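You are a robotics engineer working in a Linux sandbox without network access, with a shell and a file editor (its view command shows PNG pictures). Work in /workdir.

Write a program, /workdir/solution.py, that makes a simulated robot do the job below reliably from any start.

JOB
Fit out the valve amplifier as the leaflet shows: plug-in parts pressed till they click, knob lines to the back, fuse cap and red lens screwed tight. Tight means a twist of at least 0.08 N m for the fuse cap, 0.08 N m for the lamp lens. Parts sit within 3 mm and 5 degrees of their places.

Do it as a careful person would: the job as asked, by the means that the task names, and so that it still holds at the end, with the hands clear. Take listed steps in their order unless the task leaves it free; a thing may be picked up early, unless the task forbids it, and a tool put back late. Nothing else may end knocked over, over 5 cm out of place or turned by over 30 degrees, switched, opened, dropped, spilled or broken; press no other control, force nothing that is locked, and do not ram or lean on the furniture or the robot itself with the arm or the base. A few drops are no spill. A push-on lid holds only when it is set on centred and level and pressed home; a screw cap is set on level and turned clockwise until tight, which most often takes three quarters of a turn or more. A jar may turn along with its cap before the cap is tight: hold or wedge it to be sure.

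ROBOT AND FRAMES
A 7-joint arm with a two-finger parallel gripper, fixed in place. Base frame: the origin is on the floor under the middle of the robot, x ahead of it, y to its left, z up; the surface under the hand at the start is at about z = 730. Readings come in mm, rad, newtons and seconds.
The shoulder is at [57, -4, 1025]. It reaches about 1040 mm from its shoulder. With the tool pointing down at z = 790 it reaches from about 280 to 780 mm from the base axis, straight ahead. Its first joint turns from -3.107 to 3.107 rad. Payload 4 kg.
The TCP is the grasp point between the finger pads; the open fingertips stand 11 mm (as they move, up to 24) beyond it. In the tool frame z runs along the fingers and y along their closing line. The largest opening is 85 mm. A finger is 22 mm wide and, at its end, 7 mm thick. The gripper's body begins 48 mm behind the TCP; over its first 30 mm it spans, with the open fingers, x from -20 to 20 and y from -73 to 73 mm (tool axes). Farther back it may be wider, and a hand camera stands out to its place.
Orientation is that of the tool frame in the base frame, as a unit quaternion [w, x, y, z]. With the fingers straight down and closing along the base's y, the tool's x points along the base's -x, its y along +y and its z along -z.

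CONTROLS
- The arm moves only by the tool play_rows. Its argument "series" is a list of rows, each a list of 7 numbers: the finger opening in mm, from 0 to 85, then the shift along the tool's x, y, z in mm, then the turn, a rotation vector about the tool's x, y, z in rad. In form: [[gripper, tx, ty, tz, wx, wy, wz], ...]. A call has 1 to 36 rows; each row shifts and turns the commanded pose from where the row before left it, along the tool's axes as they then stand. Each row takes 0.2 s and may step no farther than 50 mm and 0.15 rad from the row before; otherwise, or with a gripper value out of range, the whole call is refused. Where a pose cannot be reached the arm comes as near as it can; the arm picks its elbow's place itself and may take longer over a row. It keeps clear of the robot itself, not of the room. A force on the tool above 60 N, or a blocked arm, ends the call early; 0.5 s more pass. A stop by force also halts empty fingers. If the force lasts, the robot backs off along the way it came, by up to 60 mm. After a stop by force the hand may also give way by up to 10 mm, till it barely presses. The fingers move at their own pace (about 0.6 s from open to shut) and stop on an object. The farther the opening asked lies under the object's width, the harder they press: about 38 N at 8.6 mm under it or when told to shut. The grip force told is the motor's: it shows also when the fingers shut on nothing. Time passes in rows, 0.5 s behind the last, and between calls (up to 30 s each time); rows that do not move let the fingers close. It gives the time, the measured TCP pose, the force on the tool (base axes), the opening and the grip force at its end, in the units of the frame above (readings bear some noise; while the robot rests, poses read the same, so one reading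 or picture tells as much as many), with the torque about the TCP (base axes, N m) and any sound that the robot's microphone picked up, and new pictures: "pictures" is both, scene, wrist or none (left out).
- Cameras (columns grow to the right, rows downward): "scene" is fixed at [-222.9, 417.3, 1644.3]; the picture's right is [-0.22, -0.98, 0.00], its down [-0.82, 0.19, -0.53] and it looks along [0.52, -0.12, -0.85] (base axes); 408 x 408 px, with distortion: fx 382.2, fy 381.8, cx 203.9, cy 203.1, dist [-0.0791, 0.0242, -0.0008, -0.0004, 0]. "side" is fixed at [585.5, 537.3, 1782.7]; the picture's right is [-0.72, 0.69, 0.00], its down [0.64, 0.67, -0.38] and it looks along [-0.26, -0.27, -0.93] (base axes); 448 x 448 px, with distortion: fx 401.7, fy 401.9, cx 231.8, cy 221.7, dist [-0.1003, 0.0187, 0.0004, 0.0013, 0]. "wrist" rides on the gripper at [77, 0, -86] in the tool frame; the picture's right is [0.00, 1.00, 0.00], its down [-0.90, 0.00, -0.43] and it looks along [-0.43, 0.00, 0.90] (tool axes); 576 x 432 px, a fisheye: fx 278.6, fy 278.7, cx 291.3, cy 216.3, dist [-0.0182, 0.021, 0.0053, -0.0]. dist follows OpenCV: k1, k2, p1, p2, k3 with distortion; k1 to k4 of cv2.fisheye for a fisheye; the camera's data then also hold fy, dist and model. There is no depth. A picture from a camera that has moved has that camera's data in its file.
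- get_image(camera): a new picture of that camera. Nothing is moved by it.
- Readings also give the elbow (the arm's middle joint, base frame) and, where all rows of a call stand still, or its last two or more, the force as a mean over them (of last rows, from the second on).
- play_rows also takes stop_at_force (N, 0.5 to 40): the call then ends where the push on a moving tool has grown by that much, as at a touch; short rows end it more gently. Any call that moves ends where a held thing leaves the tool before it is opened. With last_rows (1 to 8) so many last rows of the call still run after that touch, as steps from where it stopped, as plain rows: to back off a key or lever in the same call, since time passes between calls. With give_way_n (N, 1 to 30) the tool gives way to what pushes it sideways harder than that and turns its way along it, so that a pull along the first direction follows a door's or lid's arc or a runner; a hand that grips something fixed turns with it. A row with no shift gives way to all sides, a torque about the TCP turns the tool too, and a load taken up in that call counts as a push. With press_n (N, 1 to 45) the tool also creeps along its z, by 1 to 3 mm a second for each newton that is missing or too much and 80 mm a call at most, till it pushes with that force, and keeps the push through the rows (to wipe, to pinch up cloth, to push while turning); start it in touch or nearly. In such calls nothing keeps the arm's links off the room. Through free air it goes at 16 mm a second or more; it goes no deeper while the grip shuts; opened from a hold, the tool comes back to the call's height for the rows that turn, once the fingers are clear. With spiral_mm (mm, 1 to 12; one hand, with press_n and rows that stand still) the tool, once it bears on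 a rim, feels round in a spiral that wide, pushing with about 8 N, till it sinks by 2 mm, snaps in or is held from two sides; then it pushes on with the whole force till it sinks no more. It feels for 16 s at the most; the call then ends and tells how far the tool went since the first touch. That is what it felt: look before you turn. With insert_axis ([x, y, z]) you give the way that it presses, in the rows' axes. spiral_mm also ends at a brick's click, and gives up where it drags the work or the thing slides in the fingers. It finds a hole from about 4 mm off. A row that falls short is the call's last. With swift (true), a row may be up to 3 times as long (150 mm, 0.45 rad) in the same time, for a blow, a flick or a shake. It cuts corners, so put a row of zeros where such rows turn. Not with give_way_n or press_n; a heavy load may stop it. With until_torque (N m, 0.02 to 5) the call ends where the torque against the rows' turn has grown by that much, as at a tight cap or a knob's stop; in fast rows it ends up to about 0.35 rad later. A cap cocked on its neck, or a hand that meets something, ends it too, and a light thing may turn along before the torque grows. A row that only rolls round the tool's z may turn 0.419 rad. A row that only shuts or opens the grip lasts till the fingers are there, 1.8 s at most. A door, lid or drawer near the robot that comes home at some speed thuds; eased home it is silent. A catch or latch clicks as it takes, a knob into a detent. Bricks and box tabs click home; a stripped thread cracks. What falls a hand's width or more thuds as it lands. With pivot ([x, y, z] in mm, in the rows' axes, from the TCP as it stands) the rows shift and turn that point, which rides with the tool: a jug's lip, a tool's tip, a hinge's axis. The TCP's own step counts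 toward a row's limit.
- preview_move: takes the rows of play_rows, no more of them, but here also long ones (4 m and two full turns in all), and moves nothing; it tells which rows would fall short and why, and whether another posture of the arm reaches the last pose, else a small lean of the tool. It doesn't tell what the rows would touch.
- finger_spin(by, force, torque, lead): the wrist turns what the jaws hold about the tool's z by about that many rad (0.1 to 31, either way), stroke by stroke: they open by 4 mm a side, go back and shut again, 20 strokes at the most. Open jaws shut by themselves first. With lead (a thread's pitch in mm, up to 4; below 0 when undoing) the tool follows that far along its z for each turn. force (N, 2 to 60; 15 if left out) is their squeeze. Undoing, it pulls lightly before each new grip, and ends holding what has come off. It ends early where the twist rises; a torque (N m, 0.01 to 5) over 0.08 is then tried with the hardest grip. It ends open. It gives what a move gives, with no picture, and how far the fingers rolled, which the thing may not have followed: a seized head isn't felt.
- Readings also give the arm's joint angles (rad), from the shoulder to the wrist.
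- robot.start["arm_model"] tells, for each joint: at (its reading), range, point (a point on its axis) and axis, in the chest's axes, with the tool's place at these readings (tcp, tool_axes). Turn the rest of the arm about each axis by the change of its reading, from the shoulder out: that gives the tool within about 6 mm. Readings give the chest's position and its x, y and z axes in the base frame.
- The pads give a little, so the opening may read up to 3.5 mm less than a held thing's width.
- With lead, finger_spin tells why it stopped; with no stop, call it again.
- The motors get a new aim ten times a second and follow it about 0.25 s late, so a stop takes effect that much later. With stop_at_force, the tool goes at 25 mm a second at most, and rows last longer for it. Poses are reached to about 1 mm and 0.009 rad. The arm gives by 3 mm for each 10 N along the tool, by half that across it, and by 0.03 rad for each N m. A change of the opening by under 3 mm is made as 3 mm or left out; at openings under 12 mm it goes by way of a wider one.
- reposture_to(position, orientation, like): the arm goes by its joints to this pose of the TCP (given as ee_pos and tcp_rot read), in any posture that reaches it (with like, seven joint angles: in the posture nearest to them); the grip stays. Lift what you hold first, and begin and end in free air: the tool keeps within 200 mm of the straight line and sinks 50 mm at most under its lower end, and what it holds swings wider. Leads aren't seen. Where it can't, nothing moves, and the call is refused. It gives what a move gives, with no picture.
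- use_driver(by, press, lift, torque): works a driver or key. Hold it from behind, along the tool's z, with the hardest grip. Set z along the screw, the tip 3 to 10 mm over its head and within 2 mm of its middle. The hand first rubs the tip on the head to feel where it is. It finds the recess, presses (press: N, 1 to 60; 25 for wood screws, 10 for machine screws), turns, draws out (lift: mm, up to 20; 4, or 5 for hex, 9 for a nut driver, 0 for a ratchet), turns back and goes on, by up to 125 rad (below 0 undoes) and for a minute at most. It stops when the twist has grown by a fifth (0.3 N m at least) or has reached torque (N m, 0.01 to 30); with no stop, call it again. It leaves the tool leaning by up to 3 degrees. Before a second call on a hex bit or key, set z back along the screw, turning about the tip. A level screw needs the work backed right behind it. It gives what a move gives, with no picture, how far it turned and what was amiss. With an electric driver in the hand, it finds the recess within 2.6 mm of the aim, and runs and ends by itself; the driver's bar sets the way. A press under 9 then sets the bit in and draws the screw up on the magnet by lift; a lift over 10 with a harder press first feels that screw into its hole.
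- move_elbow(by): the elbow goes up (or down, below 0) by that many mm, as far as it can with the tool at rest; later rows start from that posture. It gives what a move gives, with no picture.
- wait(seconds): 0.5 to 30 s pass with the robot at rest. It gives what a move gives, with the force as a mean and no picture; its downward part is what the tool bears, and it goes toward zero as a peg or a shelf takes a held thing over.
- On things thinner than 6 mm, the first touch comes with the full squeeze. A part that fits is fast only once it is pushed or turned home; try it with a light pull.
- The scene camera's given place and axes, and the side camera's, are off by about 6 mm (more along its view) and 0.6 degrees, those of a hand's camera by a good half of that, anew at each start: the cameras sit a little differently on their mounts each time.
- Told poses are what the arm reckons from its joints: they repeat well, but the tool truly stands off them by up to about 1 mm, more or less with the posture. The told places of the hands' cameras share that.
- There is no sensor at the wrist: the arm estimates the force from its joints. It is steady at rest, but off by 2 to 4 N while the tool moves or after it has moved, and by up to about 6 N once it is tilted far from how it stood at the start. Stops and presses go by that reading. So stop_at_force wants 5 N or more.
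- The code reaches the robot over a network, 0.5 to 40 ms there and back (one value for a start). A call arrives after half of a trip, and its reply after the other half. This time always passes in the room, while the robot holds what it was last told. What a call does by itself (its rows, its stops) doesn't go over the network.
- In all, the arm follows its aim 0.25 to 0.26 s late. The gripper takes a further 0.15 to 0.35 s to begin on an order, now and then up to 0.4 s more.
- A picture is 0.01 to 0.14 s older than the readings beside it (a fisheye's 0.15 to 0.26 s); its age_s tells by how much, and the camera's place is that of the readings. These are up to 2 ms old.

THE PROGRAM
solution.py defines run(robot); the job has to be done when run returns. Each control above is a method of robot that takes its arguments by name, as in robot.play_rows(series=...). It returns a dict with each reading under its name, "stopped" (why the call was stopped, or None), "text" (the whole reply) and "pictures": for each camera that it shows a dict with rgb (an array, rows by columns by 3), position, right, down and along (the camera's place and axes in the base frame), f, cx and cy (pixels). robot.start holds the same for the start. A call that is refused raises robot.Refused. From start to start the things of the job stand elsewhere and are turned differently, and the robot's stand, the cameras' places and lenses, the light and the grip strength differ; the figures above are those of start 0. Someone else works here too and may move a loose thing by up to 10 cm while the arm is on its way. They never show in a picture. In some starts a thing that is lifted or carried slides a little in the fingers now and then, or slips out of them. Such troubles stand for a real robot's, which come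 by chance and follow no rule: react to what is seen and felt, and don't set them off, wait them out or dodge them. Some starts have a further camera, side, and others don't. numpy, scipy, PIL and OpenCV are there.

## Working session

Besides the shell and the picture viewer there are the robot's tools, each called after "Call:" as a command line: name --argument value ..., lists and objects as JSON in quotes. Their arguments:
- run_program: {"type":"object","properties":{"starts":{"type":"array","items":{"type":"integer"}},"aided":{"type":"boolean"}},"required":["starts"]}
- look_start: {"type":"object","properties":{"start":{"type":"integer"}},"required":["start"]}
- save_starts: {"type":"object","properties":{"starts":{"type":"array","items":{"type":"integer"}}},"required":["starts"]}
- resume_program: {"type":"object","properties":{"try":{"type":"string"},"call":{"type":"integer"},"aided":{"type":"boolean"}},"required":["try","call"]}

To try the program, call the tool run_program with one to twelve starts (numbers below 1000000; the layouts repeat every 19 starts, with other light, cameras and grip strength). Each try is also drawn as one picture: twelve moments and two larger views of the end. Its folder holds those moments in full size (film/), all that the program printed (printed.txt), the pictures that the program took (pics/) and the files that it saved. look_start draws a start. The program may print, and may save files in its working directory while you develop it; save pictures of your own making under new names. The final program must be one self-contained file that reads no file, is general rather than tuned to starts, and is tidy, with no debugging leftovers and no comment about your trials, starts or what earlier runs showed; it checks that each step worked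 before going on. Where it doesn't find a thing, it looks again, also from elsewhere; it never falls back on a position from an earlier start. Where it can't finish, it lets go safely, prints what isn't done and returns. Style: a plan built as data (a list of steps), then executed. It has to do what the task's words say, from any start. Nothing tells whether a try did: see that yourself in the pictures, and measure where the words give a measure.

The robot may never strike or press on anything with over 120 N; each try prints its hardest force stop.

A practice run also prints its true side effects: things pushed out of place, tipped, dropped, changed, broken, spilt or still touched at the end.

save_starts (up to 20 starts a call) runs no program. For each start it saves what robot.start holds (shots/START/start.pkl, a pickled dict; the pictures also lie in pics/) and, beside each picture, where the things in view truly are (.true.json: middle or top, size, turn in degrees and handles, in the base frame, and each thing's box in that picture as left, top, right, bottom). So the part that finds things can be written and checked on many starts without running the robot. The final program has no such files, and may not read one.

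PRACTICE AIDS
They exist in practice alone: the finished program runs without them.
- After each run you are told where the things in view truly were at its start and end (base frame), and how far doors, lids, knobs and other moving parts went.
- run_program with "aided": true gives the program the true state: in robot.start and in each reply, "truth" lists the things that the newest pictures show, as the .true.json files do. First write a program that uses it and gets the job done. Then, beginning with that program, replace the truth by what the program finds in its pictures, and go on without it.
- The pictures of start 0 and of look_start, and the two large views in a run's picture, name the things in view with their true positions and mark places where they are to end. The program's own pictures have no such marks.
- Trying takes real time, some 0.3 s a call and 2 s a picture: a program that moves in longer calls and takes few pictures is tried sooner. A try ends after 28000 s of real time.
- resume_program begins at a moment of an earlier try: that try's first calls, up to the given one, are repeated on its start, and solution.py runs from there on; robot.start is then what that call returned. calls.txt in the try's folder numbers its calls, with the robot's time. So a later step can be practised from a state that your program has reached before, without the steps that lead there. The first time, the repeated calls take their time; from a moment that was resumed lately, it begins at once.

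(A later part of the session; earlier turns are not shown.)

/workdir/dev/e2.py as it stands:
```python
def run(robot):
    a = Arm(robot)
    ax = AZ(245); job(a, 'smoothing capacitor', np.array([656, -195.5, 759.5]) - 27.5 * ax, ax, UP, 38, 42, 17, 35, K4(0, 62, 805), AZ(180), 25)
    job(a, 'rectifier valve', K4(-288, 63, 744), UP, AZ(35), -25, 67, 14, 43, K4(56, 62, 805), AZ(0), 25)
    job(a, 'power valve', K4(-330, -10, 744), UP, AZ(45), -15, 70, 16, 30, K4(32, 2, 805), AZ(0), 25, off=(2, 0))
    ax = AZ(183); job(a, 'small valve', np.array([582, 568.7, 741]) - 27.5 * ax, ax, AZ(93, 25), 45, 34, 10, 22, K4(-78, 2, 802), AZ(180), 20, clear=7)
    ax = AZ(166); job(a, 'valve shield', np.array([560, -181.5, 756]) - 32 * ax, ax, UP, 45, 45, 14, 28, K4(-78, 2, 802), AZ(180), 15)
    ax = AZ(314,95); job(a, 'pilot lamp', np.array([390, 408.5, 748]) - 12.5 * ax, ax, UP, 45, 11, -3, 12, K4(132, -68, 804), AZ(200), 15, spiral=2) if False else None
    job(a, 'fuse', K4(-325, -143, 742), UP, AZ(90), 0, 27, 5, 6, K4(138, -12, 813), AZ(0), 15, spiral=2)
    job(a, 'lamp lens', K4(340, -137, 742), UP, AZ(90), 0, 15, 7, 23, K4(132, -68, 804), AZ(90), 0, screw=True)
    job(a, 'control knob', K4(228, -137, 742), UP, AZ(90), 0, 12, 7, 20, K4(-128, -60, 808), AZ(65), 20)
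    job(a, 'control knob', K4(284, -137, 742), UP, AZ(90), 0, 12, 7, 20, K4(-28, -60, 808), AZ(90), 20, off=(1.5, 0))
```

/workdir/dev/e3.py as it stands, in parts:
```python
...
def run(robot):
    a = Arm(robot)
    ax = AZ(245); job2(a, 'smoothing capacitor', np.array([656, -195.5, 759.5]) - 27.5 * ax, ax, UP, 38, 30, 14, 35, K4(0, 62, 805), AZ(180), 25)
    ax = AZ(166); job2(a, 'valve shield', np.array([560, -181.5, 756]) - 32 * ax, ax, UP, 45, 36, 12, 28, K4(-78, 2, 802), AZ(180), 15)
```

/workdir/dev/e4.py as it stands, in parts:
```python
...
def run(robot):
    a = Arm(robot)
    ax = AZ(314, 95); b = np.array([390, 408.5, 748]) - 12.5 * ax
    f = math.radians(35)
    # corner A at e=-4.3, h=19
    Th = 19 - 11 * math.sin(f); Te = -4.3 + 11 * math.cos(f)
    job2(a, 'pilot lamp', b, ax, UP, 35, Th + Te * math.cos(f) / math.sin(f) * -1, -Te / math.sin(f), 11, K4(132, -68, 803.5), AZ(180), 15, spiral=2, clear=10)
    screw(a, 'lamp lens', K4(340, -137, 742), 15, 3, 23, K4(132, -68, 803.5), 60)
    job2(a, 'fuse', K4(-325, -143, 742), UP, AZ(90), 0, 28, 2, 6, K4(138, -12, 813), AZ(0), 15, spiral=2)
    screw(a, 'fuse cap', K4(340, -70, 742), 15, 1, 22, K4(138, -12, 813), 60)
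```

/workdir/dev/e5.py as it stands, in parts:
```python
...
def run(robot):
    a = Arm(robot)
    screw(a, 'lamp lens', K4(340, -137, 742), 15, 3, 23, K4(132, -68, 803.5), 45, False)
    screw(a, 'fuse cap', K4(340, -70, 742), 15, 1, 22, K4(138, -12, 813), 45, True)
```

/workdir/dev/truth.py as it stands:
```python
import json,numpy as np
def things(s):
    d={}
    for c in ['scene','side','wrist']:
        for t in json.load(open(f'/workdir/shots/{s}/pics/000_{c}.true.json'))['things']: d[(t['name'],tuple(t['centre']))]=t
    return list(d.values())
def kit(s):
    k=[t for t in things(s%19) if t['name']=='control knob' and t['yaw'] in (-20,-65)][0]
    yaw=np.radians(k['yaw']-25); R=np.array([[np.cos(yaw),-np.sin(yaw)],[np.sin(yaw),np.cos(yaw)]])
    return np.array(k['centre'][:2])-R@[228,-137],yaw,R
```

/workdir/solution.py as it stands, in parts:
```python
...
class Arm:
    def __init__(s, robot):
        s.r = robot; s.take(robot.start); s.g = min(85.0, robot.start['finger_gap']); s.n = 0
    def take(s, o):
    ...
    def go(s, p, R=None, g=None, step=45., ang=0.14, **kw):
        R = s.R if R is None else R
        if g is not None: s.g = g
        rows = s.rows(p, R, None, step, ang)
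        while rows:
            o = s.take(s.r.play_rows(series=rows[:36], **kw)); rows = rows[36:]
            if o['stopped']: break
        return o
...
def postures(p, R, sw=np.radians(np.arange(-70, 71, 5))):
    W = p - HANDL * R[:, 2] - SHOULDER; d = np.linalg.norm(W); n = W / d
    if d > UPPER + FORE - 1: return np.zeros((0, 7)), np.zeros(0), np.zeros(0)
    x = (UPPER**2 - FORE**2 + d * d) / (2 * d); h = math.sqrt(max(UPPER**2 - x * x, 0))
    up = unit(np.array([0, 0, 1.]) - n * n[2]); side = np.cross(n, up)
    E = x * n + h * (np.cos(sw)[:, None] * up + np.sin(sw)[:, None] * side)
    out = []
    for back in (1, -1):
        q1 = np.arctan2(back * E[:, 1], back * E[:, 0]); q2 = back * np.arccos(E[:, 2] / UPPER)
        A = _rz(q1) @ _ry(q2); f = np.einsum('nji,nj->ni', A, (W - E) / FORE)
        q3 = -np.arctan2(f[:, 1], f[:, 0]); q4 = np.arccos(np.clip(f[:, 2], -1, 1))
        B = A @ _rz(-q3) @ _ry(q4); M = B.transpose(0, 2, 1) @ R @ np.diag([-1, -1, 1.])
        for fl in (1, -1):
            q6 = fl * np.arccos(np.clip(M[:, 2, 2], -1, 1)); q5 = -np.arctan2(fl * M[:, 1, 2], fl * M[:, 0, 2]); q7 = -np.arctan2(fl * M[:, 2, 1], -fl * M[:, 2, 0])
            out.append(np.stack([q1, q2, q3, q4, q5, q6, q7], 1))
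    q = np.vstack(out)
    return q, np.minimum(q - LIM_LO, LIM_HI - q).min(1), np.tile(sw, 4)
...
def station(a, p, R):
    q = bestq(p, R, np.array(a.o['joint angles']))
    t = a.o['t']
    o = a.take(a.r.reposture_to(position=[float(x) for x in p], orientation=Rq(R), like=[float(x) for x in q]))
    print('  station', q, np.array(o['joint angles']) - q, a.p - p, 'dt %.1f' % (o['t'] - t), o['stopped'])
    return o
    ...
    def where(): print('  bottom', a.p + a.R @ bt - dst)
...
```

View /workdir/v/a.png

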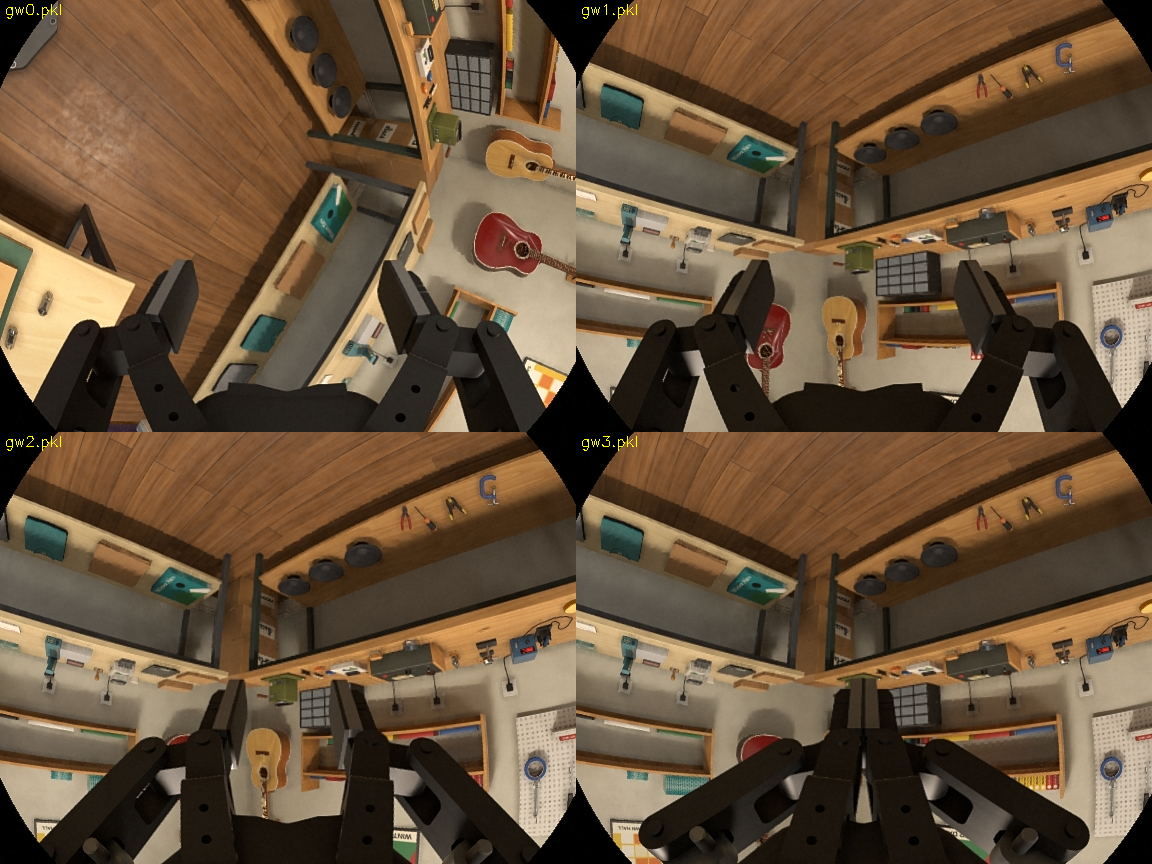

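```bash
mkdir -p /workdir/src; cd /workdir
cat > src/00_model.py <<'EOF'
"""Fits out the valve amplifier: finds the kit and its loose parts with the cameras, then sets each part
in its place in the leaflet's order, checking every step.

Lengths are in mm. Unless said otherwise, places are in the kit's frame: the origin is under the middle
of the chassis, x runs to its right, y to its back and z up from the floor."""
import functools
import itertools
import math
from dataclasses import dataclass, field, replace

import cv2
import numpy as np
from scipy.optimize import least_squares, minimize
from scipy.spatial.transform import Rotation

UP = np.array([0.0, 0.0, 1.0])

# ---------------------------------------------------------------- the kit

TABLE_TOP, MAT_TOP, RACK_TOP, CHASSIS_TOP = 730.0, 742.0, 755.0, 793.0
BLOCKS = {  # x from, to, y from, to, z from, to
    'table': (-620, 1500, -222, 580, 690, TABLE_TOP),
    'mat': (-380, 380, -200, 333, TABLE_TOP, MAT_TOP),
    'rack': (-360, -210, -165, 95, MAT_TOP, RACK_TOP),
    'chassis': (-160, 160, -95, 95, MAT_TOP, CHASSIS_TOP),
    'left core': (-153, -87, 50, 74, CHASSIS_TOP, 849),
    'left bells': (-147, -93, 40, 84, CHASSIS_TOP, 845),
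    'right core': (95, 149, 50, 74, CHASSIS_TOP, 843),
    'right bells': (101, 143, 41, 83, CHASSIS_TOP, 839),
    'leaflet foot': (-208, 208, 138, 333, MAT_TOP, 745),
}
BLOCK_LO, BLOCK_HI = (np.array(list(BLOCKS.values()), float)[:, i::2] for i in (0, 1))
LEAFLET_FOOT, LEAFLET_NORMAL, LEAFLET_HALF, LEAFLET_TOP = np.array([0, 138, 743.0]), np.array([0, -0.872, 0.489]), 208, 1007
OTHER_THINGS = ((590, 1500, -222, 900, 730, 800), (-620, 1500, 420, 1200, 730, 900))


@dataclass(frozen=True)
class Socket:
    """A round fixture on the chassis: its middle, the height of its rim, its outer and inner radius."""
    x: float
    y: float
    rim: float
    outer: float
    inner: float = 0.0


CLAMPS = [Socket(x, 62, 805, 21, 18.3) for x in (-52, 0)]
RECTIFIER_SOCKET = Socket(56, 62, 804.6, 16.9, 10.7)
POWER_SOCKETS = [Socket(x, 2, 804.6, 16.9, 10.7) for x in (32, 88)]
SMALL_SOCKETS = [Socket(x, 2, 802, 11.9, 7.0) for x in (-128, -78, -28)]
SHAFTS = [Socket(x, -60, 808, 3) for x in (-128, -78, -28, 22, 72)]
LAMP_HOLDER = Socket(132, -68, 803.5, 7.7, 5.2)
FUSE_HOLDER = Socket(138, -12, 813, 6.7, 3.7)
WHITE_SOCKETS = SMALL_SOCKETS + POWER_SOCKETS + [RECTIFIER_SOCKET]
SOCKETS = CLAMPS + WHITE_SOCKETS + SHAFTS + [LAMP_HOLDER, FUSE_HOLDER]
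RACK_HOLES = [(-230, -80, 7.2), (-285, -80, 7.2), (-340, -80, 7.2), (-245, -10, 10.7), (-330, -10, 10.7),
              (-288, 63, 10.7), (-250, -143, 5.15), (-325, -143, 3.7)]


# ---------------------------------------------------------------- geometry

def unit(v):
    v = np.asarray(v, float)
    return v / (np.linalg.norm(v, axis=-1, keepdims=True) + 1e-12)


def turn(vector):
    """The rotation matrix of a rotation vector."""
    return Rotation.from_rotvec(vector).as_matrix()


def heading(azimuth, tilt=math.pi / 2):
    """The unit vector at this azimuth that is tilted so far from straight up."""
    return np.array([math.cos(azimuth) * math.sin(tilt), math.sin(azimuth) * math.sin(tilt), math.cos(tilt)])


def angle_between(a, b):
    return math.acos(np.clip(unit(a) @ unit(b), -1, 1))


def wrap(angle):
    return (angle + math.pi) % (2 * math.pi) - math.pi


def across(axis):
    """Two unit vectors at right angles to the axis; the first is the one that points upward most."""
    hint = UP if abs(axis[2]) < 0.999 else np.array([1.0, 0.0, 0.0])
    first = unit(hint - axis * (hint @ axis))
    return first, np.cross(axis, first)


@dataclass(frozen=True)
class Pose:
    """A frame: its origin p and its axes, the columns of R."""
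    p: np.ndarray
    R: np.ndarray

    def __matmul__(self, other):
        return Pose(self.p + self.R @ other.p, self.R @ other.R)

    def inverse(self):
        return Pose(-self.R.T @ self.p, self.R.T)

    def apply(self, points):
        return np.asarray(points, float) @ self.R.T + self.p

    def shifted(self, by):
        return Pose(self.p + by, self.R)

    def raised(self, by):
        return self.shifted(UP * by)


def floor_height(points):
    """The height of the highest fixed surface under each point."""
    xy = np.asarray(points, float)[..., None, :2]
    over = np.all((xy >= BLOCK_LO[:, :2]) & (xy <= BLOCK_HI[:, :2]), axis=-1)
    return np.where(over, BLOCK_HI[:, 2], 0.0).max(axis=-1)


def first_surface(origin, points):
    """For the rays from the origin through the points: how far along they first meet the fixed kit (1 is at the
    point), and the number of the block that they meet (that of the blocks' count for the leaflet, -1 for none)."""
    d = np.asarray(points, float) - origin
    d = np.where(np.abs(d) < 1e-9, 1e-9, d)
    reach, which = np.full(d.shape[:-1], np.inf), np.full(d.shape[:-1], -1)
    for i, (lo, hi) in enumerate(zip(BLOCK_LO, BLOCK_HI)):
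        a, b = (lo - origin) / d, (hi - origin) / d
        enter, leave = np.minimum(a, b).max(axis=-1), np.maximum(a, b).min(axis=-1)
        hit = (enter <= leave) & (enter > 0) & (enter < reach)
        reach, which = np.where(hit, enter, reach), np.where(hit, i, which)
    t = ((LEAFLET_FOOT - origin) @ LEAFLET_NORMAL) / (d @ LEAFLET_NORMAL + 1e-9)
    x, z = origin[0] + t * d[..., 0], origin[2] + t * d[..., 2]
    hit = (t > 0) & (t < reach) & (np.abs(x) < LEAFLET_HALF) & (z > MAT_TOP) & (z < LEAFLET_TOP)
    return np.where(hit, t, reach), np.where(hit, len(BLOCKS), which)

EOF
cat > src/20_arm.py <<'EOF'

# ---------------------------------------------------------------- the arm's shape and reach

SHOULDER = np.array([60.0, 0.0, 1024.8])
UPPER_ARM, FOREARM, HAND = 420.8, 314.3, 309.5
JOINT_LO = np.array([-3.054, -2.199, -3.054, 0.035, -3.054, -2.042, -3.054])
JOINT_HI = np.array([3.054, 2.199, 3.054, 2.531, 3.054, 2.042, 3.054])
SWIVELS = np.radians(np.arange(-64, 65, 8))
WIDEST = 85.0
CAMERA_MOUNT = Pose(np.array([77.0, 0.0, -86.0]),
                    np.column_stack([[0, 1, 0], unit([-0.9034, 0, -0.429]), unit([-0.429, 0, 0.9034])]))


def about_z(a):
    c, s, o = np.cos(a), np.sin(a), np.zeros_like(a)
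    return np.stack([c, -s, o, s, c, o, o, o, o + 1], -1).reshape(np.shape(a) + (3, 3))


def about_y(a):
    c, s, o = np.cos(a), np.sin(a), np.zeros_like(a)
    return np.stack([c, o, s, o, o + 1, o, -s, o, c], -1).reshape(np.shape(a) + (3, 3))


def forward(q):
    """The TCP, the tool's axes, the elbow and the wrist, in the base frame, for rows of joint angles."""
    q = np.asarray(q, float)
    upper = about_z(q[..., 0]) @ about_y(q[..., 1])
    fore = upper @ about_z(-q[..., 2]) @ about_y(q[..., 3])
    tool = fore @ about_z(-q[..., 4]) @ about_y(q[..., 5]) @ about_z(math.pi - q[..., 6])
    elbow = SHOULDER + UPPER_ARM * upper[..., 2]
    wrist = elbow + FOREARM * fore[..., 2]
    return wrist + HAND * tool[..., 2], tool, elbow, wrist


def postures(pose):
    """All postures for a tool pose in the base frame, always in the same order, and how awkward each is
    (infinitely so beyond a joint's range)."""
    wrist = pose.p - HAND * pose.R[:, 2] - SHOULDER
    d = np.linalg.norm(wrist)
    count = 4 * len(SWIVELS)
    if not UPPER_ARM - FOREARM < d < UPPER_ARM + FOREARM - 2:
        return np.zeros((count, 7)), np.full(count, np.inf)
    along = (UPPER_ARM ** 2 - FOREARM ** 2 + d * d) / (2 * d)
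    up, side = across(wrist / d)
    elbow = along * wrist / d + math.sqrt(UPPER_ARM ** 2 - along ** 2) * (
        np.outer(np.cos(SWIVELS), up) + np.outer(np.sin(SWIVELS), side))
    elbow = np.tile(elbow, (4, 1))
    lean, flip = np.repeat([1, 1, -1, -1], len(SWIVELS)), np.repeat([1, -1, 1, -1], len(SWIVELS))
    q1 = np.arctan2(lean * elbow[:, 1], lean * elbow[:, 0])
    q2 = lean * np.arccos(np.clip(elbow[:, 2] / UPPER_ARM, -1, 1))
    upper = about_z(q1) @ about_y(q2)
    fore = np.einsum('nji,nj->ni', upper, (wrist - elbow) / FOREARM)
    q3, q4 = -np.arctan2(fore[:, 1], fore[:, 0]), np.arccos(np.clip(fore[:, 2], -1, 1))
    m = (upper @ about_z(-q3) @ about_y(q4)).transpose(0, 2, 1) @ pose.R @ np.diag([-1.0, -1.0, 1.0])
    q5, q7 = -np.arctan2(flip * m[:, 1, 2], flip * m[:, 0, 2]), -np.arctan2(flip * m[:, 2, 1], -flip * m[:, 2, 0])
    q6 = flip * np.arccos(np.clip(m[:, 2, 2], -1, 1))
    q = np.column_stack([q1, q2, q3, q4, q5, q6, q7])
    room = np.minimum(q - JOINT_LO, JOINT_HI - q) / [1, 1, 1, 0.4, 1, 0.6, 1]
    room = room.min(axis=1)
    cost = (0.6 * np.abs(np.tile(SWIVELS, 4)) + 0.3 * np.abs(q3) + 0.1 * np.abs(q5) + 4 * np.maximum(0, 0.5 - room)
            + 3 * np.maximum(0, 0.25 - np.abs(q6)))
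    return q, np.where((room > 0.15) & (np.abs(q3) < 1.7), cost, np.inf)


def finger_tip(gap):
    """How far the fingertips stand beyond the TCP at this opening."""
    return math.sqrt(57.5 ** 2 - (gap / 2 - 5.5) ** 2) - 33


def box_skin(lo, hi, step):
    grid = np.stack(np.meshgrid(*[np.linspace(a, b, math.ceil((b - a) / step) + 1) for a, b in zip(lo, hi)]), -1)
    grid = grid.reshape(-1, 3)
    return grid[np.any(np.isclose(grid, lo) | np.isclose(grid, hi), axis=1)]


def balls(points, radius):
    points = np.asarray(points, float).reshape(-1, 3)
    return np.column_stack([points, np.full(len(points), float(radius))])


@functools.lru_cache(maxsize=None)
def hand_pieces(gap):
    """The hand at this opening, as convex pieces that are sets of balls (x, y, z, radius) in the tool frame."""
    tip, half = finger_tip(gap), gap / 2
    pieces = []
    for side in (1, -1):
        finger, knuckle = [], []
        for depth in (0, 3, 7, 11, 15, 20, 25, 31, 37, 42, 47, 54):
            thick = np.interp(depth, [0, 7, 13, 37, 42, 47], [7.5, 10, 13, 14.5, 22, 31])
            width = 11 if depth < 40 else 13.5
            rim = box_skin([-width, half, 0], [width, half + thick, 1], 4.5)
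            rim = rim[rim[:, 2] == 0]
            if depth:
                rim = rim[(np.abs(rim[:, 0]) == width) | (rim[:, 1] == half) | np.isclose(rim[:, 1], half + thick)]
            (finger if depth < 40 else knuckle).append(rim + [0, 0, tip - depth])
        bend = [np.interp(gap, [0, 40, 85], values) for values in ([51, 57, 62], [-62, -75, -85])]
        links = [([half + 25, tip - 52], bend, (-6, 6), 10), (bend, [32, -92], (-6, 6), 10),
                 ([half + 9, tip - 46], [15, -85], (-13, 0, 13), 7.5)]
        new = [balls(np.vstack(finger), 0), balls(np.vstack(knuckle), 1)]
        for a, b, xs, radius in links:
            new.append(balls([[x, *yz] for x in xs for yz in np.linspace(a, b, 6)], radius))
        pieces += [piece * [1, side, 1, 1] for piece in new]
    for lo, hi in (((-19.5, -40, -100), (19.5, 40, -68)), ((-19.5, -25, -68), (19.5, 25, -48)),
                   ((-53, -16, -117), (-31, 16, -80)), ((37, -13, -115), (95, 13, -80)), ((37, -45, -162), (76, 45, -140))):
        pieces.append(balls(box_skin(lo, hi, 13), 4))
    ring = np.linspace(0, 2 * math.pi, 16, endpoint=False)
    pieces.append(balls(np.column_stack([33 * np.cos(ring), 33 * np.sin(ring), np.full(16, -98)]), 9))
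    pieces.append(balls([[0, 0, z] for z in range(-130, -231, -20)], 46))
    pieces.append(balls([[0, 0, z] for z in range(-250, -311, -20)], 65))
    return pieces


@functools.lru_cache(maxsize=None)
def hand_balls(gap, coarse=False):
    """The whole hand as one set of balls; the coarse set has fewer and larger ones."""
    fine = np.vstack(hand_pieces(gap))
    if not coarse:
        return fine
    _, cell = np.unique(np.floor(fine[:, :3] / 18), axis=0, return_inverse=True)
    merged = []
    for i in range(cell.max() + 1):
        group = fine[cell.ravel() == i]
        middle = (group[:, :3].min(axis=0) + group[:, :3].max(axis=0)) / 2
        merged.append([*middle, (np.linalg.norm(group[:, :3] - middle, axis=1) + group[:, 3]).max()])
    return np.array(merged)


class Obstacles:
    """The fixed kit and a set of parts, to measure clearances against."""

    def __init__(self, parts=(), boxes=()):
        boxes = np.array(list(BLOCKS.values()) + list(OTHER_THINGS) + list(boxes), float)
        self.lo, self.hi = boxes[:, 0::2], boxes[:, 1::2]
        drums = [[s.x, s.y, CHASSIS_TOP, *UP, s.rim - CHASSIS_TOP, s.outer] for s in SOCKETS]
        drums += [[s.x, s.y, CHASSIS_TOP, *UP, 3, s.outer + 3.5] for s in SMALL_SOCKETS + SHAFTS + [LAMP_HOLDER]]
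        for part in parts:
            drums += [[*part.at(a), *part.axis, b - a, r] for a, b, r in part.kind.drums]
        self.drums = np.array(drums, float)

    def clearance(self, spheres, enough=30.0):
        """The least distance of the balls from any obstacle, or `enough` if that is less."""
        p, r = spheres[:, :3], spheres[:, 3]
        behind = np.maximum.reduce([(p - LEAFLET_FOOT) @ LEAFLET_NORMAL, np.abs(p[:, 0]) - LEAFLET_HALF,
                                    p[:, 2] - LEAFLET_TOP])
        least = min(enough, (behind - r).min())
        low = p[:, 2] - r < 910 + enough
        p, r = p[low], r[low]
        if not len(p):
            return least
        lo, hi = (p - r[:, None]).min(axis=0) - enough, (p + r[:, None]).max(axis=0) + enough
        near = np.all((self.lo < hi) & (self.hi > lo), axis=1)
        if near.any():
            d = np.maximum(self.lo[near, None] - p, p - self.hi[near, None])
            d = np.sqrt((np.maximum(d, 0) ** 2).sum(axis=-1)) + np.minimum(d.max(axis=-1), 0)
            least = min(least, (d - r).min())
        start, axis, length, radius = self.drums[:, :3], self.drums[:, 3:6], self.drums[:, 6], self.drums[:, 7]
        end = start + axis * length[:, None]
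        near = np.all((np.minimum(start, end) - radius[:, None] < hi) & (np.maximum(start, end) + radius[:, None] > lo), axis=1)
        if near.any():
            start, axis, length, radius = start[near], axis[near], length[near, None], radius[near, None]
            h = axis @ p.T - (axis * start).sum(axis=1)[:, None]
            square = (p * p).sum(axis=1) - 2 * start @ p.T + (start * start).sum(axis=1)[:, None]
            a, b = np.sqrt(np.maximum(square - h * h, 0)) - radius, np.maximum(-h, h - length)
            d = np.hypot(np.maximum(a, 0), np.maximum(b, 0)) + np.minimum(np.maximum(a, b), 0)
            least = min(least, (d - r).min())
        return least


def placed(spheres, pose):
    return np.column_stack([pose.apply(spheres[:, :3]), spheres[:, 3]])


# ---------------------------------------------------------------- moving the arm

class Trouble(Exception):
    """A move or a step did not go as planned."""


class Arm:
    """Moves the tool in the kit's frame and keeps the newest readings."""

    def __init__(self, robot):
        self.robot = robot
        self.kit = Pose(np.zeros(3), np.eye(3))
        self.reading = robot.start
        self.opening = WIDEST
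        self.random = np.random.default_rng(0)

    @property
    def pose(self):
        w, x, y, z = self.reading['tcp_rot']
        return self.kit.inverse() @ Pose(np.array(self.reading['ee_pos'], float), Rotation.from_quat([x, y, z, w]).as_matrix())

    @property
    def joints(self):
        return np.array(self.reading['joint angles'], float)

    @property
    def gap(self):
        return float(self.reading['finger_gap'])

    @property
    def shoulder(self):
        return self.kit.inverse().apply(SHOULDER)

    def call(self, name, **arguments):
        try:
            self.reading = getattr(self.robot, name)(**arguments)
        except self.robot.Refused as refusal:
            raise Trouble(f'{name} was refused: {refusal}') from refusal
        return self.reading

    def posture(self, poses, near=None):
        """The easiest posture for the first pose from which the arm passes smoothly through the others, and its
        cost; None and infinity if there is none."""
        first, cost = postures(self.kit @ poses[0])
        last = first
        for pose in poses[1:]:
            if not np.isfinite(cost).any():
                break
            q, more = postures(self.kit @ pose)
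            cost = np.where(np.abs(q - last).max(axis=1) < 0.9, np.maximum(cost, more), np.inf)
            last = q
        if not np.isfinite(cost).any():
            return None, math.inf
        best = np.argmin(cost if near is None else cost + 0.12 * np.abs(first - near).sum(axis=1))
        return first[best], float(cost[best])

    def pose_at(self, q):
        return self.kit.inverse() @ Pose(*forward(q)[:2])

    def body_clearance(self, q, obstacles, load, enough):
        """The clearance of forearm, hand and load (balls in the tool frame) over rows of joint angles."""
        tcp, tool, elbow, wrist = forward(q)
        hand = np.vstack([hand_balls(round(self.gap), coarse=True), *load])
        points = np.einsum('nij,mj->nmi', tool, hand[:, :3]) + tcp[:, None]
        forearm = elbow[:, None] + (wrist - elbow)[:, None] * np.linspace(0, 1, 6)[:, None]
        column = np.hypot(points[..., 0] - SHOULDER[0], points[..., 1]) - hand[:, 3] - 80
        points = self.kit.inverse().apply(np.concatenate([points, forearm], axis=1))
        radii = np.tile(np.append(hand[:, 3], np.full(6, 65.0)), len(q))
        return min(column.min(), obstacles.clearance(np.column_stack([points.reshape(-1, 3), radii]), enough))

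    def route(self, goal, obstacles, load, margin):
        """Postures that lead to the goal along straight lines in joint space, clear of the obstacles. A load
        is kept over the table."""
        start = self.joints
        margin = min(margin, *(self.body_clearance(q[None], obstacles, load, margin) - 1 for q in (start, goal)))
        ends = [self.pose_at(start), self.pose_at(goal)]
        front = min(-175, ends[0].p[1], ends[1].p[1]) - 12

        def free(a, b):
            q = np.linspace(a, b, 2 + int(np.abs(b - a) @ [40, 40, 30, 35, 20, 20, 8] / 1.2))
            if load and self.kit.inverse().apply(forward(q)[0])[:, 1].min() < front:
                return False
            return all(self.body_clearance(q[i:i + 12], obstacles, load, margin + 1) >= margin for i in range(0, len(q), 12))

        def between(share, rise):
            q = start + share * (goal - start)
            aim = ends[0].p + share * (ends[1].p - ends[0].p) + [0, self.random.uniform(-0.5, 0.1) * rise, rise]
            options, cost = postures(Pose(self.kit.apply(aim), forward(q)[1]))
            return options[np.argmin(np.abs(options - q).sum(axis=1) + cost)] if np.isfinite(cost).any() else q

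        if free(start, goal):
            return [goal]
        for attempt in range(150):
            rise = self.random.uniform(0, 30 + 4 * min(attempt, 60))
            count = 1 + attempt % 3
            shares = [self.random.uniform(0.2, 0.8)] if count == 1 else np.linspace(0, 1, count) * 0.9 + self.random.uniform(0, 0.1)
            way = [start, *(between(share, rise) for share in shares), goal]
            if all(free(a, b) for a, b in zip(way, way[1:])):
                return way[1:]
        return None

    def travel(self, pose, posture, obstacles, load=(), margin=14.0):
        """Goes through free air, by the joints, to the pose in the given posture."""
        way = self.route(posture, obstacles, load, margin)
        if way is None:
            raise Trouble('there is no free way')
        while way:
            tcp = forward(np.linspace(self.joints, way[0], 21))[0]
            sag = min(tcp[0, 2], tcp[-1, 2]) - tcp[:, 2].min()
            if sag > 30 or np.linalg.norm(tcp - np.linspace(tcp[0], tcp[-1], 21), axis=1).max() > 140:
                way.insert(0, (self.joints + way[0]) / 2)
            q = way.pop(0)
            target = Pose(*forward(q)[:2]) if way else self.kit @ pose
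            x, y, z, w = Rotation.from_matrix(target.R).as_quat().tolist()
            self.call('reposture_to', position=target.p.tolist(), orientation=[w, x, y, z], like=q.tolist())
            if self.reading['stopped'] or np.linalg.norm(self.reading['ee_pos'] - target.p) > 5:
                raise Trouble(f'the arm stopped on its way: {self.reading["stopped"]}')

    def rows_to(self, pose, step, swing=0.12):
        now = self.pose
        shift, spin = pose.p - now.p, Rotation.from_matrix(now.R.T @ pose.R).as_rotvec()
        n = max(1, math.ceil(np.linalg.norm(shift) / step), math.ceil(np.linalg.norm(spin) / swing))
        return [[self.opening, *((now.R @ turn(spin * i / n)).T @ shift / n).tolist(), *(spin / n).tolist()] for i in range(n)]

    def slide(self, pose, step=20.0, **options):
        """Goes straight to the pose; returns why it stopped early, or None."""
        rows = self.rows_to(pose, step)
        for i in range(0, len(rows), 36):
            if self.call('play_rows', series=rows[i:i + 36], **options)['stopped']:
                return self.reading['stopped']
        return 'it fell short' if np.linalg.norm(self.pose.p - pose.p) > 4 else None

    def grip(self, opening):
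        self.opening = float(np.clip(opening, 0, WIDEST))
        self.call('play_rows', series=[[self.opening, 0, 0, 0, 0, 0, 0]])
        return self.gap

EOF
cat > src/30_camera.py <<'EOF'

# ---------------------------------------------------------------- cameras

class View:
    """One picture and its camera, placed in the kit's frame."""

    def __init__(self, picture, kit, mount_error=None, gap=None):
        self.picture, self.gap = picture, gap
        self.rgb = np.asarray(picture['rgb'], np.float32)
        self.focal = np.array([picture['f'], picture.get('fy', picture['f'])])
        self.middle = np.array([picture['cx'], picture['cy']])
        self.k = np.append(np.asarray(picture.get('dist', ()), float), np.zeros(5))
        self.fisheye = picture.get('model') == 'fisheye'
        u, _, vt = np.linalg.svd(np.column_stack([picture['right'], picture['down'], picture['along']]))
        self.told = Pose(np.array(picture['position'], float), u @ vt)
        self.place(kit, mount_error)

    def place(self, kit, mount_error=None):
        self.mount_error = mount_error or Pose(np.zeros(3), np.eye(3))
        self.pose = kit.inverse() @ self.told @ self.mount_error
        self.eye = self.pose.p

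    def _lens(self, t):
        t2 = t * t
        return 1 + t2 * (self.k[0] + t2 * (self.k[1] + t2 * (self.k[2] + t2 * self.k[3])))

    def project(self, points):
        return self.project_own((np.asarray(points, float) - self.eye) @ self.pose.R)

    def project_own(self, q):
        """The pixels of points that are given in the camera's own axes."""
        if self.fisheye:
            r = np.hypot(q[..., 0], q[..., 1]) + 1e-9
            t = np.minimum(np.arctan2(r, q[..., 2]), 1.5)
            return q[..., :2] * (t * self._lens(t) / r)[..., None] * self.focal + self.middle
        m = q[..., :2] / np.maximum(q[..., 2:], 1e-6)
        r2 = np.minimum((m * m).sum(axis=-1, keepdims=True), 1.0)
        return m * (1 + r2 * (self.k[0] + r2 * self.k[1])) * self.focal + self.middle

    def rays(self, pixels):
        """The directions in which a fisheye sees these pixels."""
        m = (np.asarray(pixels, float) - self.middle) / self.focal
        d = np.linalg.norm(m, axis=-1) + 1e-9
        t = d
        for _ in range(5):
            t = d / self._lens(t)
        return np.concatenate([m * (np.sin(t) / d)[..., None], np.cos(t)[..., None]], axis=-1) @ self.pose.R.T

    @functools.cached_property
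    def free(self):
        """1 at the pixels that show the room, 0 at those outside the lens or hidden by the hand."""
        mask = np.zeros(self.rgb.shape[:2], np.uint8)
        cv2.circle(mask, np.rint(self.middle).astype(int).tolist(), int(1.04 * self.focal[0]) if self.fisheye else 9999, 1, -1)
        if self.gap is not None:
            to_camera = (CAMERA_MOUNT @ self.mount_error).inverse()
            corners = np.vstack([np.eye(3), -np.eye(3)])
            for piece in hand_pieces(round(self.gap))[:12]:
                skin = piece[:, None, :3] + corners * (0.8 * piece[:, None, 3:] + 1.2)
                hull = cv2.convexHull(self.project_own(to_camera.apply(skin.reshape(-1, 3))).astype(np.int32))
                cv2.fillConvexPoly(mask, hull, 0)
        return mask.astype(np.float32)


def sample(image, pixels):
    """The image's values at pixels of any array shape; 0 outside of it."""
    flat = np.asarray(pixels, np.float32).reshape(-1, 2)
    padded = np.zeros((math.ceil(max(len(flat), 1) / 1024) * 1024, 2), np.float32)
    padded[:len(flat)] = flat
    values = cv2.remap(image, padded.reshape(-1, 1024, 2), None, cv2.INTER_LINEAR)
    return values.reshape(len(padded), -1)[:len(flat)].reshape(np.shape(pixels)[:-1] + image.shape[2:])


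def grid(xs, ys, z):
    x, y = np.meshgrid(xs, ys)
    return np.stack([x, y, np.full(x.shape, float(z))], axis=-1)


def kit_pose(x, y, yaw, z=0.0):
    return Pose(np.array([x, y, z], float), turn(UP * yaw))


def locate_kit(pictures):
    """Finds the kit by the shape of its green mat. Returns its pose in the base frame and how well it fits."""
    views = [View(picture, kit_pose(0, 0, 0)) for picture in pictures]
    greens = []
    for view in views:
        r, g, b = np.moveaxis(cv2.GaussianBlur(view.rgb, (0, 0), 1), -1, 0)
        green = np.clip(((g - np.maximum(r, b)) / (g + 10) - 0.03) / 0.08, 0, 1)
        greens.append((2 * green - 1) * view.free)

    def expected(view, kit, points):
        _, which = first_surface(kit.inverse().apply(view.eye), points)
        return np.where(which == 1, 1.0, -1.0) * (np.abs(points[..., 0]) < 450) * (np.abs(points[..., 1] - 66) < 330)

    def fit(values, points, labels):
        kit = kit_pose(values[0], values[1], values[2] / 400)
        return sum((sample(green, view.project(kit.apply(points))) * label).mean()
                   for view, green, label in zip(views, greens, labels)) / len(views)

    span, reach = np.arange(-1700.0, 1701, 10), np.arange(-600.0, 601, 10)
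    plans = [sample(green, view.project(grid(span, span, MAT_TOP))) for view, green in zip(views, greens)]
    blurred = cv2.blur(np.maximum(sum(plans), 0), (61, 61))
    row, column = np.unravel_index(blurred.argmax(), blurred.shape)
    trials = []
    for yaw in np.radians(np.arange(0, 360, 5)):
        kit = kit_pose(span[column], span[row], yaw)
        points = grid(reach, reach, MAT_TOP) @ kit.R
        score = sum(cv2.matchTemplate(plan, (expected(view, kit, points) + 0.3 * (np.abs(expected(view, kit, points)))).astype(np.float32), cv2.TM_CCORR)
                    for view, plan in zip(views, plans))
        _, top, _, (x, y) = cv2.minMaxLoc(score)
        trials.append((top, span[x] + 600, span[y] + 600, yaw * 400))
    values = np.array(max(trials)[1:])
    points = grid(np.arange(-447, 450, 6), np.arange(-261, 396, 6), MAT_TOP)
    for size in (15, 5):
        kit = kit_pose(values[0], values[1], values[2] / 400)
        labels = [expected(view, kit, points) for view in views]
        result = minimize(lambda v: -fit(v, points, labels), values, method='Nelder-Mead',
                          options={'initial_simplex': np.vstack([values, values + size * np.eye(3)]), 'xatol': 0.3})
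        values = result.x
    return kit_pose(values[0], values[1], values[2] / 400), -result.fun


def ring_points(socket, radius, count=32):
    a = np.arange(count) * 2 * math.pi / count
    outward = np.column_stack([np.cos(a), np.sin(a), np.zeros(count)])
    return [socket.x, socket.y, socket.rim] + radius * outward, outward


def match_rings(view, reach):
    """The shift and turn of the chassis, within reach, that lays the white sockets best on the picture."""
    points, signs = [], []
    for s in WHITE_SOCKETS:
        for radius, sign in ((s.inner - 2.5, -1), ((s.inner + s.outer) / 2, 2), (s.outer + 2.5, -1)):
            points.append(ring_points(s, radius, 16)[0])
            signs += [sign] * 16
    points, blue = np.vstack(points), np.log(cv2.GaussianBlur(view.rgb[..., 2], (0, 0), 0.8) + 20)
    shifts = grid(*[np.arange(-reach, reach + 0.1, 1.0)] * 2, 0).reshape(-1, 3)
    best = []
    for yaw in np.radians(np.arange(-3, 3.1, 0.5) * reach / 25):
        pixels = view.project(points @ turn(UP * yaw).T + shifts[:, None])
        seen = sample(view.free, pixels).reshape(len(shifts), -1, 48).min(axis=2)
        score = ((sample(blue, pixels) * signs).reshape(len(shifts), -1, 48).mean(axis=2).clip(-0.1, 0.25) * seen).sum(axis=1)
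        best.append((score.max(), *shifts[score.argmax(), :2], yaw))
    return kit_pose(*max(best)[1:]), max(best)[0]


def ring_edges(view, guess, reach):
    """The edges of the white sockets near where `guess` moves them: model points, their pixels, and the edges'
    normals in the picture, scaled to give mm."""
    rings = [(*ring_points(s, radius), np.full(32, sign)) for s in WHITE_SOCKETS for radius, sign in ((s.inner, 1), (s.outer, -1))]
    points, outward, sign = (np.concatenate(column) for column in zip(*rings))
    offsets = np.linspace(-reach - 1, reach + 1, 25)
    pixels = view.project(guess.apply(points[:, None] + outward[:, None] * offsets[:, None]))
    profile = cv2.GaussianBlur(sample(view.rgb[..., 2], pixels), (7, 1), 1.3)
    slope = np.gradient(profile, offsets, axis=1) * sign[:, None] / (profile.mean(axis=1, keepdims=True) + 20)
    rows, k = np.arange(len(points)), slope[:, 3:-3].argmax(axis=1) + 3
    before, peak, after = slope[rows, k - 1], slope[rows, k], slope[rows, k + 1]
    fraction = np.clip(0.5 * (before - after) / (before - 2 * peak + after - 1e-9), -1, 1)
    step = pixels[rows, k + 1] - pixels[rows, k]
    tangent = unit(view.project(guess.apply(points + np.cross(UP, outward))) - view.project(guess.apply(points)))
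    normal = tangent[:, ::-1] * [1, -1] * (np.linalg.norm(points - view.eye, axis=1) / view.focal[0])[:, None]
    good = (peak > 0.06) & (peak >= np.maximum(before, after)) & (sample(view.free, pixels).min(axis=1) > 0.99)
    return points[good], (pixels[rows, k] + fraction[:, None] * step)[good], normal[good]


def calibrate(views, kit):
    """From several views of the white sockets: the kit's pose, the error of the hand camera's mount, and the
    share of the sockets' edges that agree with both."""
    def unpack(v):
        return kit @ kit_pose(v[0], v[1], v[2] / 200, v[3]), Pose(v[4:7], turn(v[7:] / 200))

    def misfit(v, edges):
        for view in views:
            view.place(*unpack(v))
        return np.concatenate([((view.project(p) - pixels) * normal).sum(axis=1) for view, (p, pixels, normal) in zip(views, edges)])

    def residuals(v, edges, scale):
        r = misfit(v, edges) / scale
        return np.concatenate([np.sign(r) * np.sqrt(np.log1p(r * r)) / 5, v / [20, 20, 20, 0.3, 3, 3, 3, 1.2, 1.2, 1.2]])

    for view in views:
        view.place(kit)
    edges = [ring_edges(view, match_rings(view, 12)[0], 1.8) for view in views]
    values = np.zeros(10)
    for scale in (4.0, 0.8, 0.35, 0.3):
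        values = least_squares(residuals, values, args=(edges, scale), max_nfev=15).x
        agree = (np.abs(misfit(values, edges)) < 0.5).sum() / (len(views) * len(WHITE_SOCKETS) * 64)
        if scale < 1:
            edges = [ring_edges(view, kit_pose(0, 0, 0), 1.0) for view in views]
    return *unpack(values), agree

EOF
cat > dev/lib.py <<'EOF'
import glob,sys,pickle,time,os
for f in sorted(glob.glob('/workdir/src/*.py')): exec(compile(open(f).read(),f,'exec'))
np.set_printoptions(precision=2,suppress=True,linewidth=200)
sys.path.insert(0,'/workdir/dev')
def load(f): return pickle.load(open(f,'rb'))
EOF
cat > /tmp/t.py <<'EOF'
exec(open('/workdir/dev/lib.py').read())
import truth
for s in list(range(19))+[19,23,38,42,1000]:
    d=load(f'shots/{s}/start.pkl'); t=time.time()
    k,sc=locate_kit([d['pictures']['scene']])
    try: o,yaw,R=truth.kit(s)
    except Exception as e: o=np.zeros(2);yaw=0
    print(s,k.p[:2]-o,'%.2f'%np.degrees(wrap(np.arctan2(k.R[1,0],k.R[0,0])-yaw)),'%.2f'%sc,'%.1fs'%(time.time()-t))
D=[load(f) for f in sorted(glob.glob('runs/006_start4/c*.pkl'))]
for sel in ([0,1,2,3,4,8],[9,10,11,12,13,14],[15,16,17,18,19,20,21],range(22)):
    kit=kit_pose(589,165,-math.pi/2+0.01); t=time.time()
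    vs=[View(D[i]['pic'],kit,gap=85) for i in sel]
    k,m,ag=calibrate(vs,kit); print(k.p,np.degrees(np.arctan2(k.R[1,0],k.R[0,0])),m.p,np.degrees(Rotation.from_matrix(m.R).as_rotvec()),ag,time.time()-t)
# radii
for j,s in enumerate(WHITE_SOCKETS):
  for rad in (s.inner,s.outer):
    A=[];B=[]
    for v in vs:
        p,px,n=ring_edges(v,kit_pose(0,0,0),1.0); g=np.abs(np.hypot(p[:,0]-s.x,p[:,1]-s.y)-rad)<.01
        r=v.rays(px[g]); P=v.eye+r*((s.rim-v.eye[2])/r[:,2])[:,None]; o=unit(p[g]-[s.x,s.y,s.rim])
        A.append(np.column_stack([o[:,:2],np.ones(g.sum()),-(o[:,:2]*r[:,:2]).sum(1)/r[:,2]])); B.append(((P-p[g])*o).sum(1))
    A=np.vstack(A);B=np.concatenate(B); x=least_squares(lambda x:A@x-B,np.zeros(4),loss='cauchy',f_scale=.3).x; print(j,rad,len(B),x,np.median(np.abs(A@x-B)))
cv2.imwrite('v/a.png',(vs[0].rgb*(0.5+0.5*vs[0].free[...,None])+60*(1-vs[0].free[...,None]))[:,:,::-1])
EOF
python /tmp/t.py
```

```text
0 [ -2.03 -15.85] 0.29 0.82 2.0s
1 [15.49  2.6 ] 0.46 0.82 2.3s
2 [0.01 0.75] 0.09 0.82 2.3s
3 [ 3.56 11.95] 0.07 0.84 2.2s
4 [ 0.23 -4.57] 0.43 0.83 2.2s
5 [-12.83  17.68] 0.09 0.90 2.3s
6 [-7.23 10.13] 0.70 0.84 2.3s
7 [ 3.54 -8.48] 0.54 0.79 2.3s
8 [-1.82  0.09] 0.46 0.84 2.3s
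9 [ 0.07 -8.72] -0.25 0.78 2.2s
10 [-7.25 17.38] 0.11 0.87 2.3s
11 [-10.9    6.33] -0.42 0.82 2.3s
12 [-0.04 23.77] 0.15 0.86 2.2s
13 [ 10.3  -10.44] 0.52 0.86 2.1s
14 [-14.21   1.68] 0.33 0.84 2.0s
15 [11.85  6.  ] -0.34 0.86 2.0s
16 [21.87 -5.42] 0.61 0.86 2.0s
17 [-14.25  -3.01] -0.02 0.81 2.0s
18 [-9.91 -6.05] 0.12 0.83 2.2s
19 [ 4.31 -2.72] 0.38 0.85 2.0s
23 [ 0.34 -9.51] -0.14 0.83 2.0s
38 [-6.24 24.04] -0.11 0.88 1.9s
42 [-2.95 -6.55] -0.26 0.83 1.9s
1000 [13.64 14.24] -0.60 0.84 2.1s
[584.74 169.17  -0.01] -90.02875241567854 [ 0.9   0.76 -0.6 ] [ 0.07  0.39 -0.03] 0.7313368055555556 1.5594654083251953
[584.79 169.23  -0.01] -89.99008499894366 [ 1.26  0.76 -0.67] [ 0.06  0.33 -0.13] 0.6297743055555556 1.451796054840088
[584.82 169.15  -0.07] -89.97289432127222 [ 0.85  0.73 -0.56] [ 0.07  0.39 -0.06] 0.7079613095238095 1.6051089763641357
[584.77 169.2   -0.04] -89.98063844822323 [ 0.84  0.53 -0.65] [ 0.01  0.42 -0.07] 0.6912878787878788 5.02807879447937
0 7.0 605 [ 0.07 -0.   -0.05 -0.31] 0.28455510020494973
0 11.9 559 [-0.14  0.1  -0.08  0.16] 0.24319185955635567
1 7.0 625 [-0.06  0.04 -0.05 -0.62] 0.23846005188684605
1 11.9 632 [-0.05  0.05 -0.05  0.15] 0.20338110847038798
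2 7.0 700 [-0.02  0.02 -0.04 -0.84] 0.2452382749504905
2 11.9 679 [-0.11  0.06 -0.03  0.06] 0.18189635326839917
3 10.7 703 [-0.07 -0.09 -0.45 -0.49] 0.23161701273430502
3 16.9 704 [-0.03  0.01 -0.05  0.35] 0.17332668766636786
4 10.7 624 [-0.13 -0.09 -0.48 -0.5 ] 0.21348322793747876
4 16.9 631 [-0.03 -0.03 -0.06  0.3 ] 0.177958363251326
5 10.7 693 [ 0.02 -0.12 -0.49 -0.45] 0.20957263806283633
5 16.9 688 [ 0.   -0.07  0.    0.42] 0.19813127632734637[ WARN:0@61.992] global loadsave.cpp:1063 imwrite_ Unsupported depth image for selected encoder is fallbacked to CV_8U.
```

View /workdir/v/a.png

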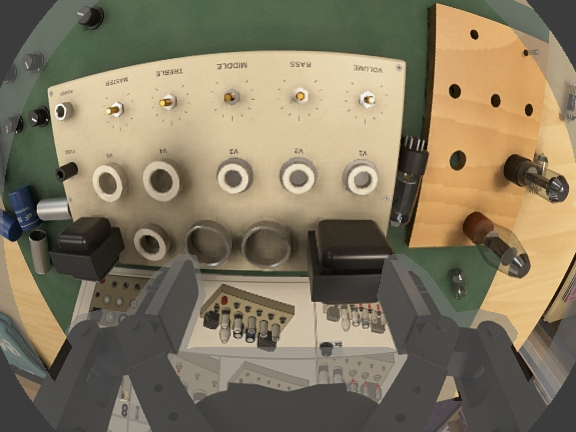

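```bash
cd /workdir; cat > /tmp/t.py <<'EOF'
exec(open('/workdir/dev/lib.py').read())
import truth
im=np.full((560,1300,3),255,np.uint8)
def P(u,v): return (int(u+650),int(320-v))
for b in BLOCKS.values(): cv2.rectangle(im,P(b[0],b[2]),P(b[1],b[3]),(0,0,0))
col={'smoothing capacitor':(255,0,0),'rectifier valve':(0,80,160),'power valve':(0,0,0),'small valve':(0,160,0),'valve shield':(160,160,160),'pilot lamp':(0,200,255),'fuse':(255,0,255),'lamp lens':(0,0,255),'fuse cap':(120,0,120),'control knob':(200,200,0)}
for s in range(19):
    o,yaw,R=truth.kit(s); n=0
    for t in truth.things(s):
        if t['name'] not in col: continue
        u,v=R.T@(np.array(t['centre'][:2])-o); n+=1
        cv2.circle(im,P(u,v),4,col[t['name']],-1 if t['tilt']>20 else 1); cv2.putText(im,str(s),P(u+4,v),0,0.3,col[t['name']])
    print(s,n,R.T@(np.array([60,0])-o),end='; ')
cv2.imwrite('v/a.png',im)
EOF
python /tmp/t.py
```

```text
0 16 [  12.33 -492.67]; 1 16 [ -37.17 -593.08]; 2 16 [-136.87 -542.88]; 3 16 [ -87.37 -592.38]; 4 16 [ 170. -525.]; 5 16 [ -37.17 -492.67]; 6 16 [ -87.37 -542.88]; 7 16 [ -30. -575.]; 8 16 [-137.57 -492.67]; 9 16 [ -87.37 -592.38]; 10 16 [ -37.17 -492.67]; 11 16 [ -37.87 -542.88]; 12 16 [ -87.37 -592.38]; 13 16 [-136.87 -542.88]; 14 16 [-136.87 -542.88]; 15 16 [  12.33 -492.67]; 16 16 [ -37.17 -492.67]; 17 16 [-137.57 -542.17]; 18 16 [  12.33 -492.67]; 
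```

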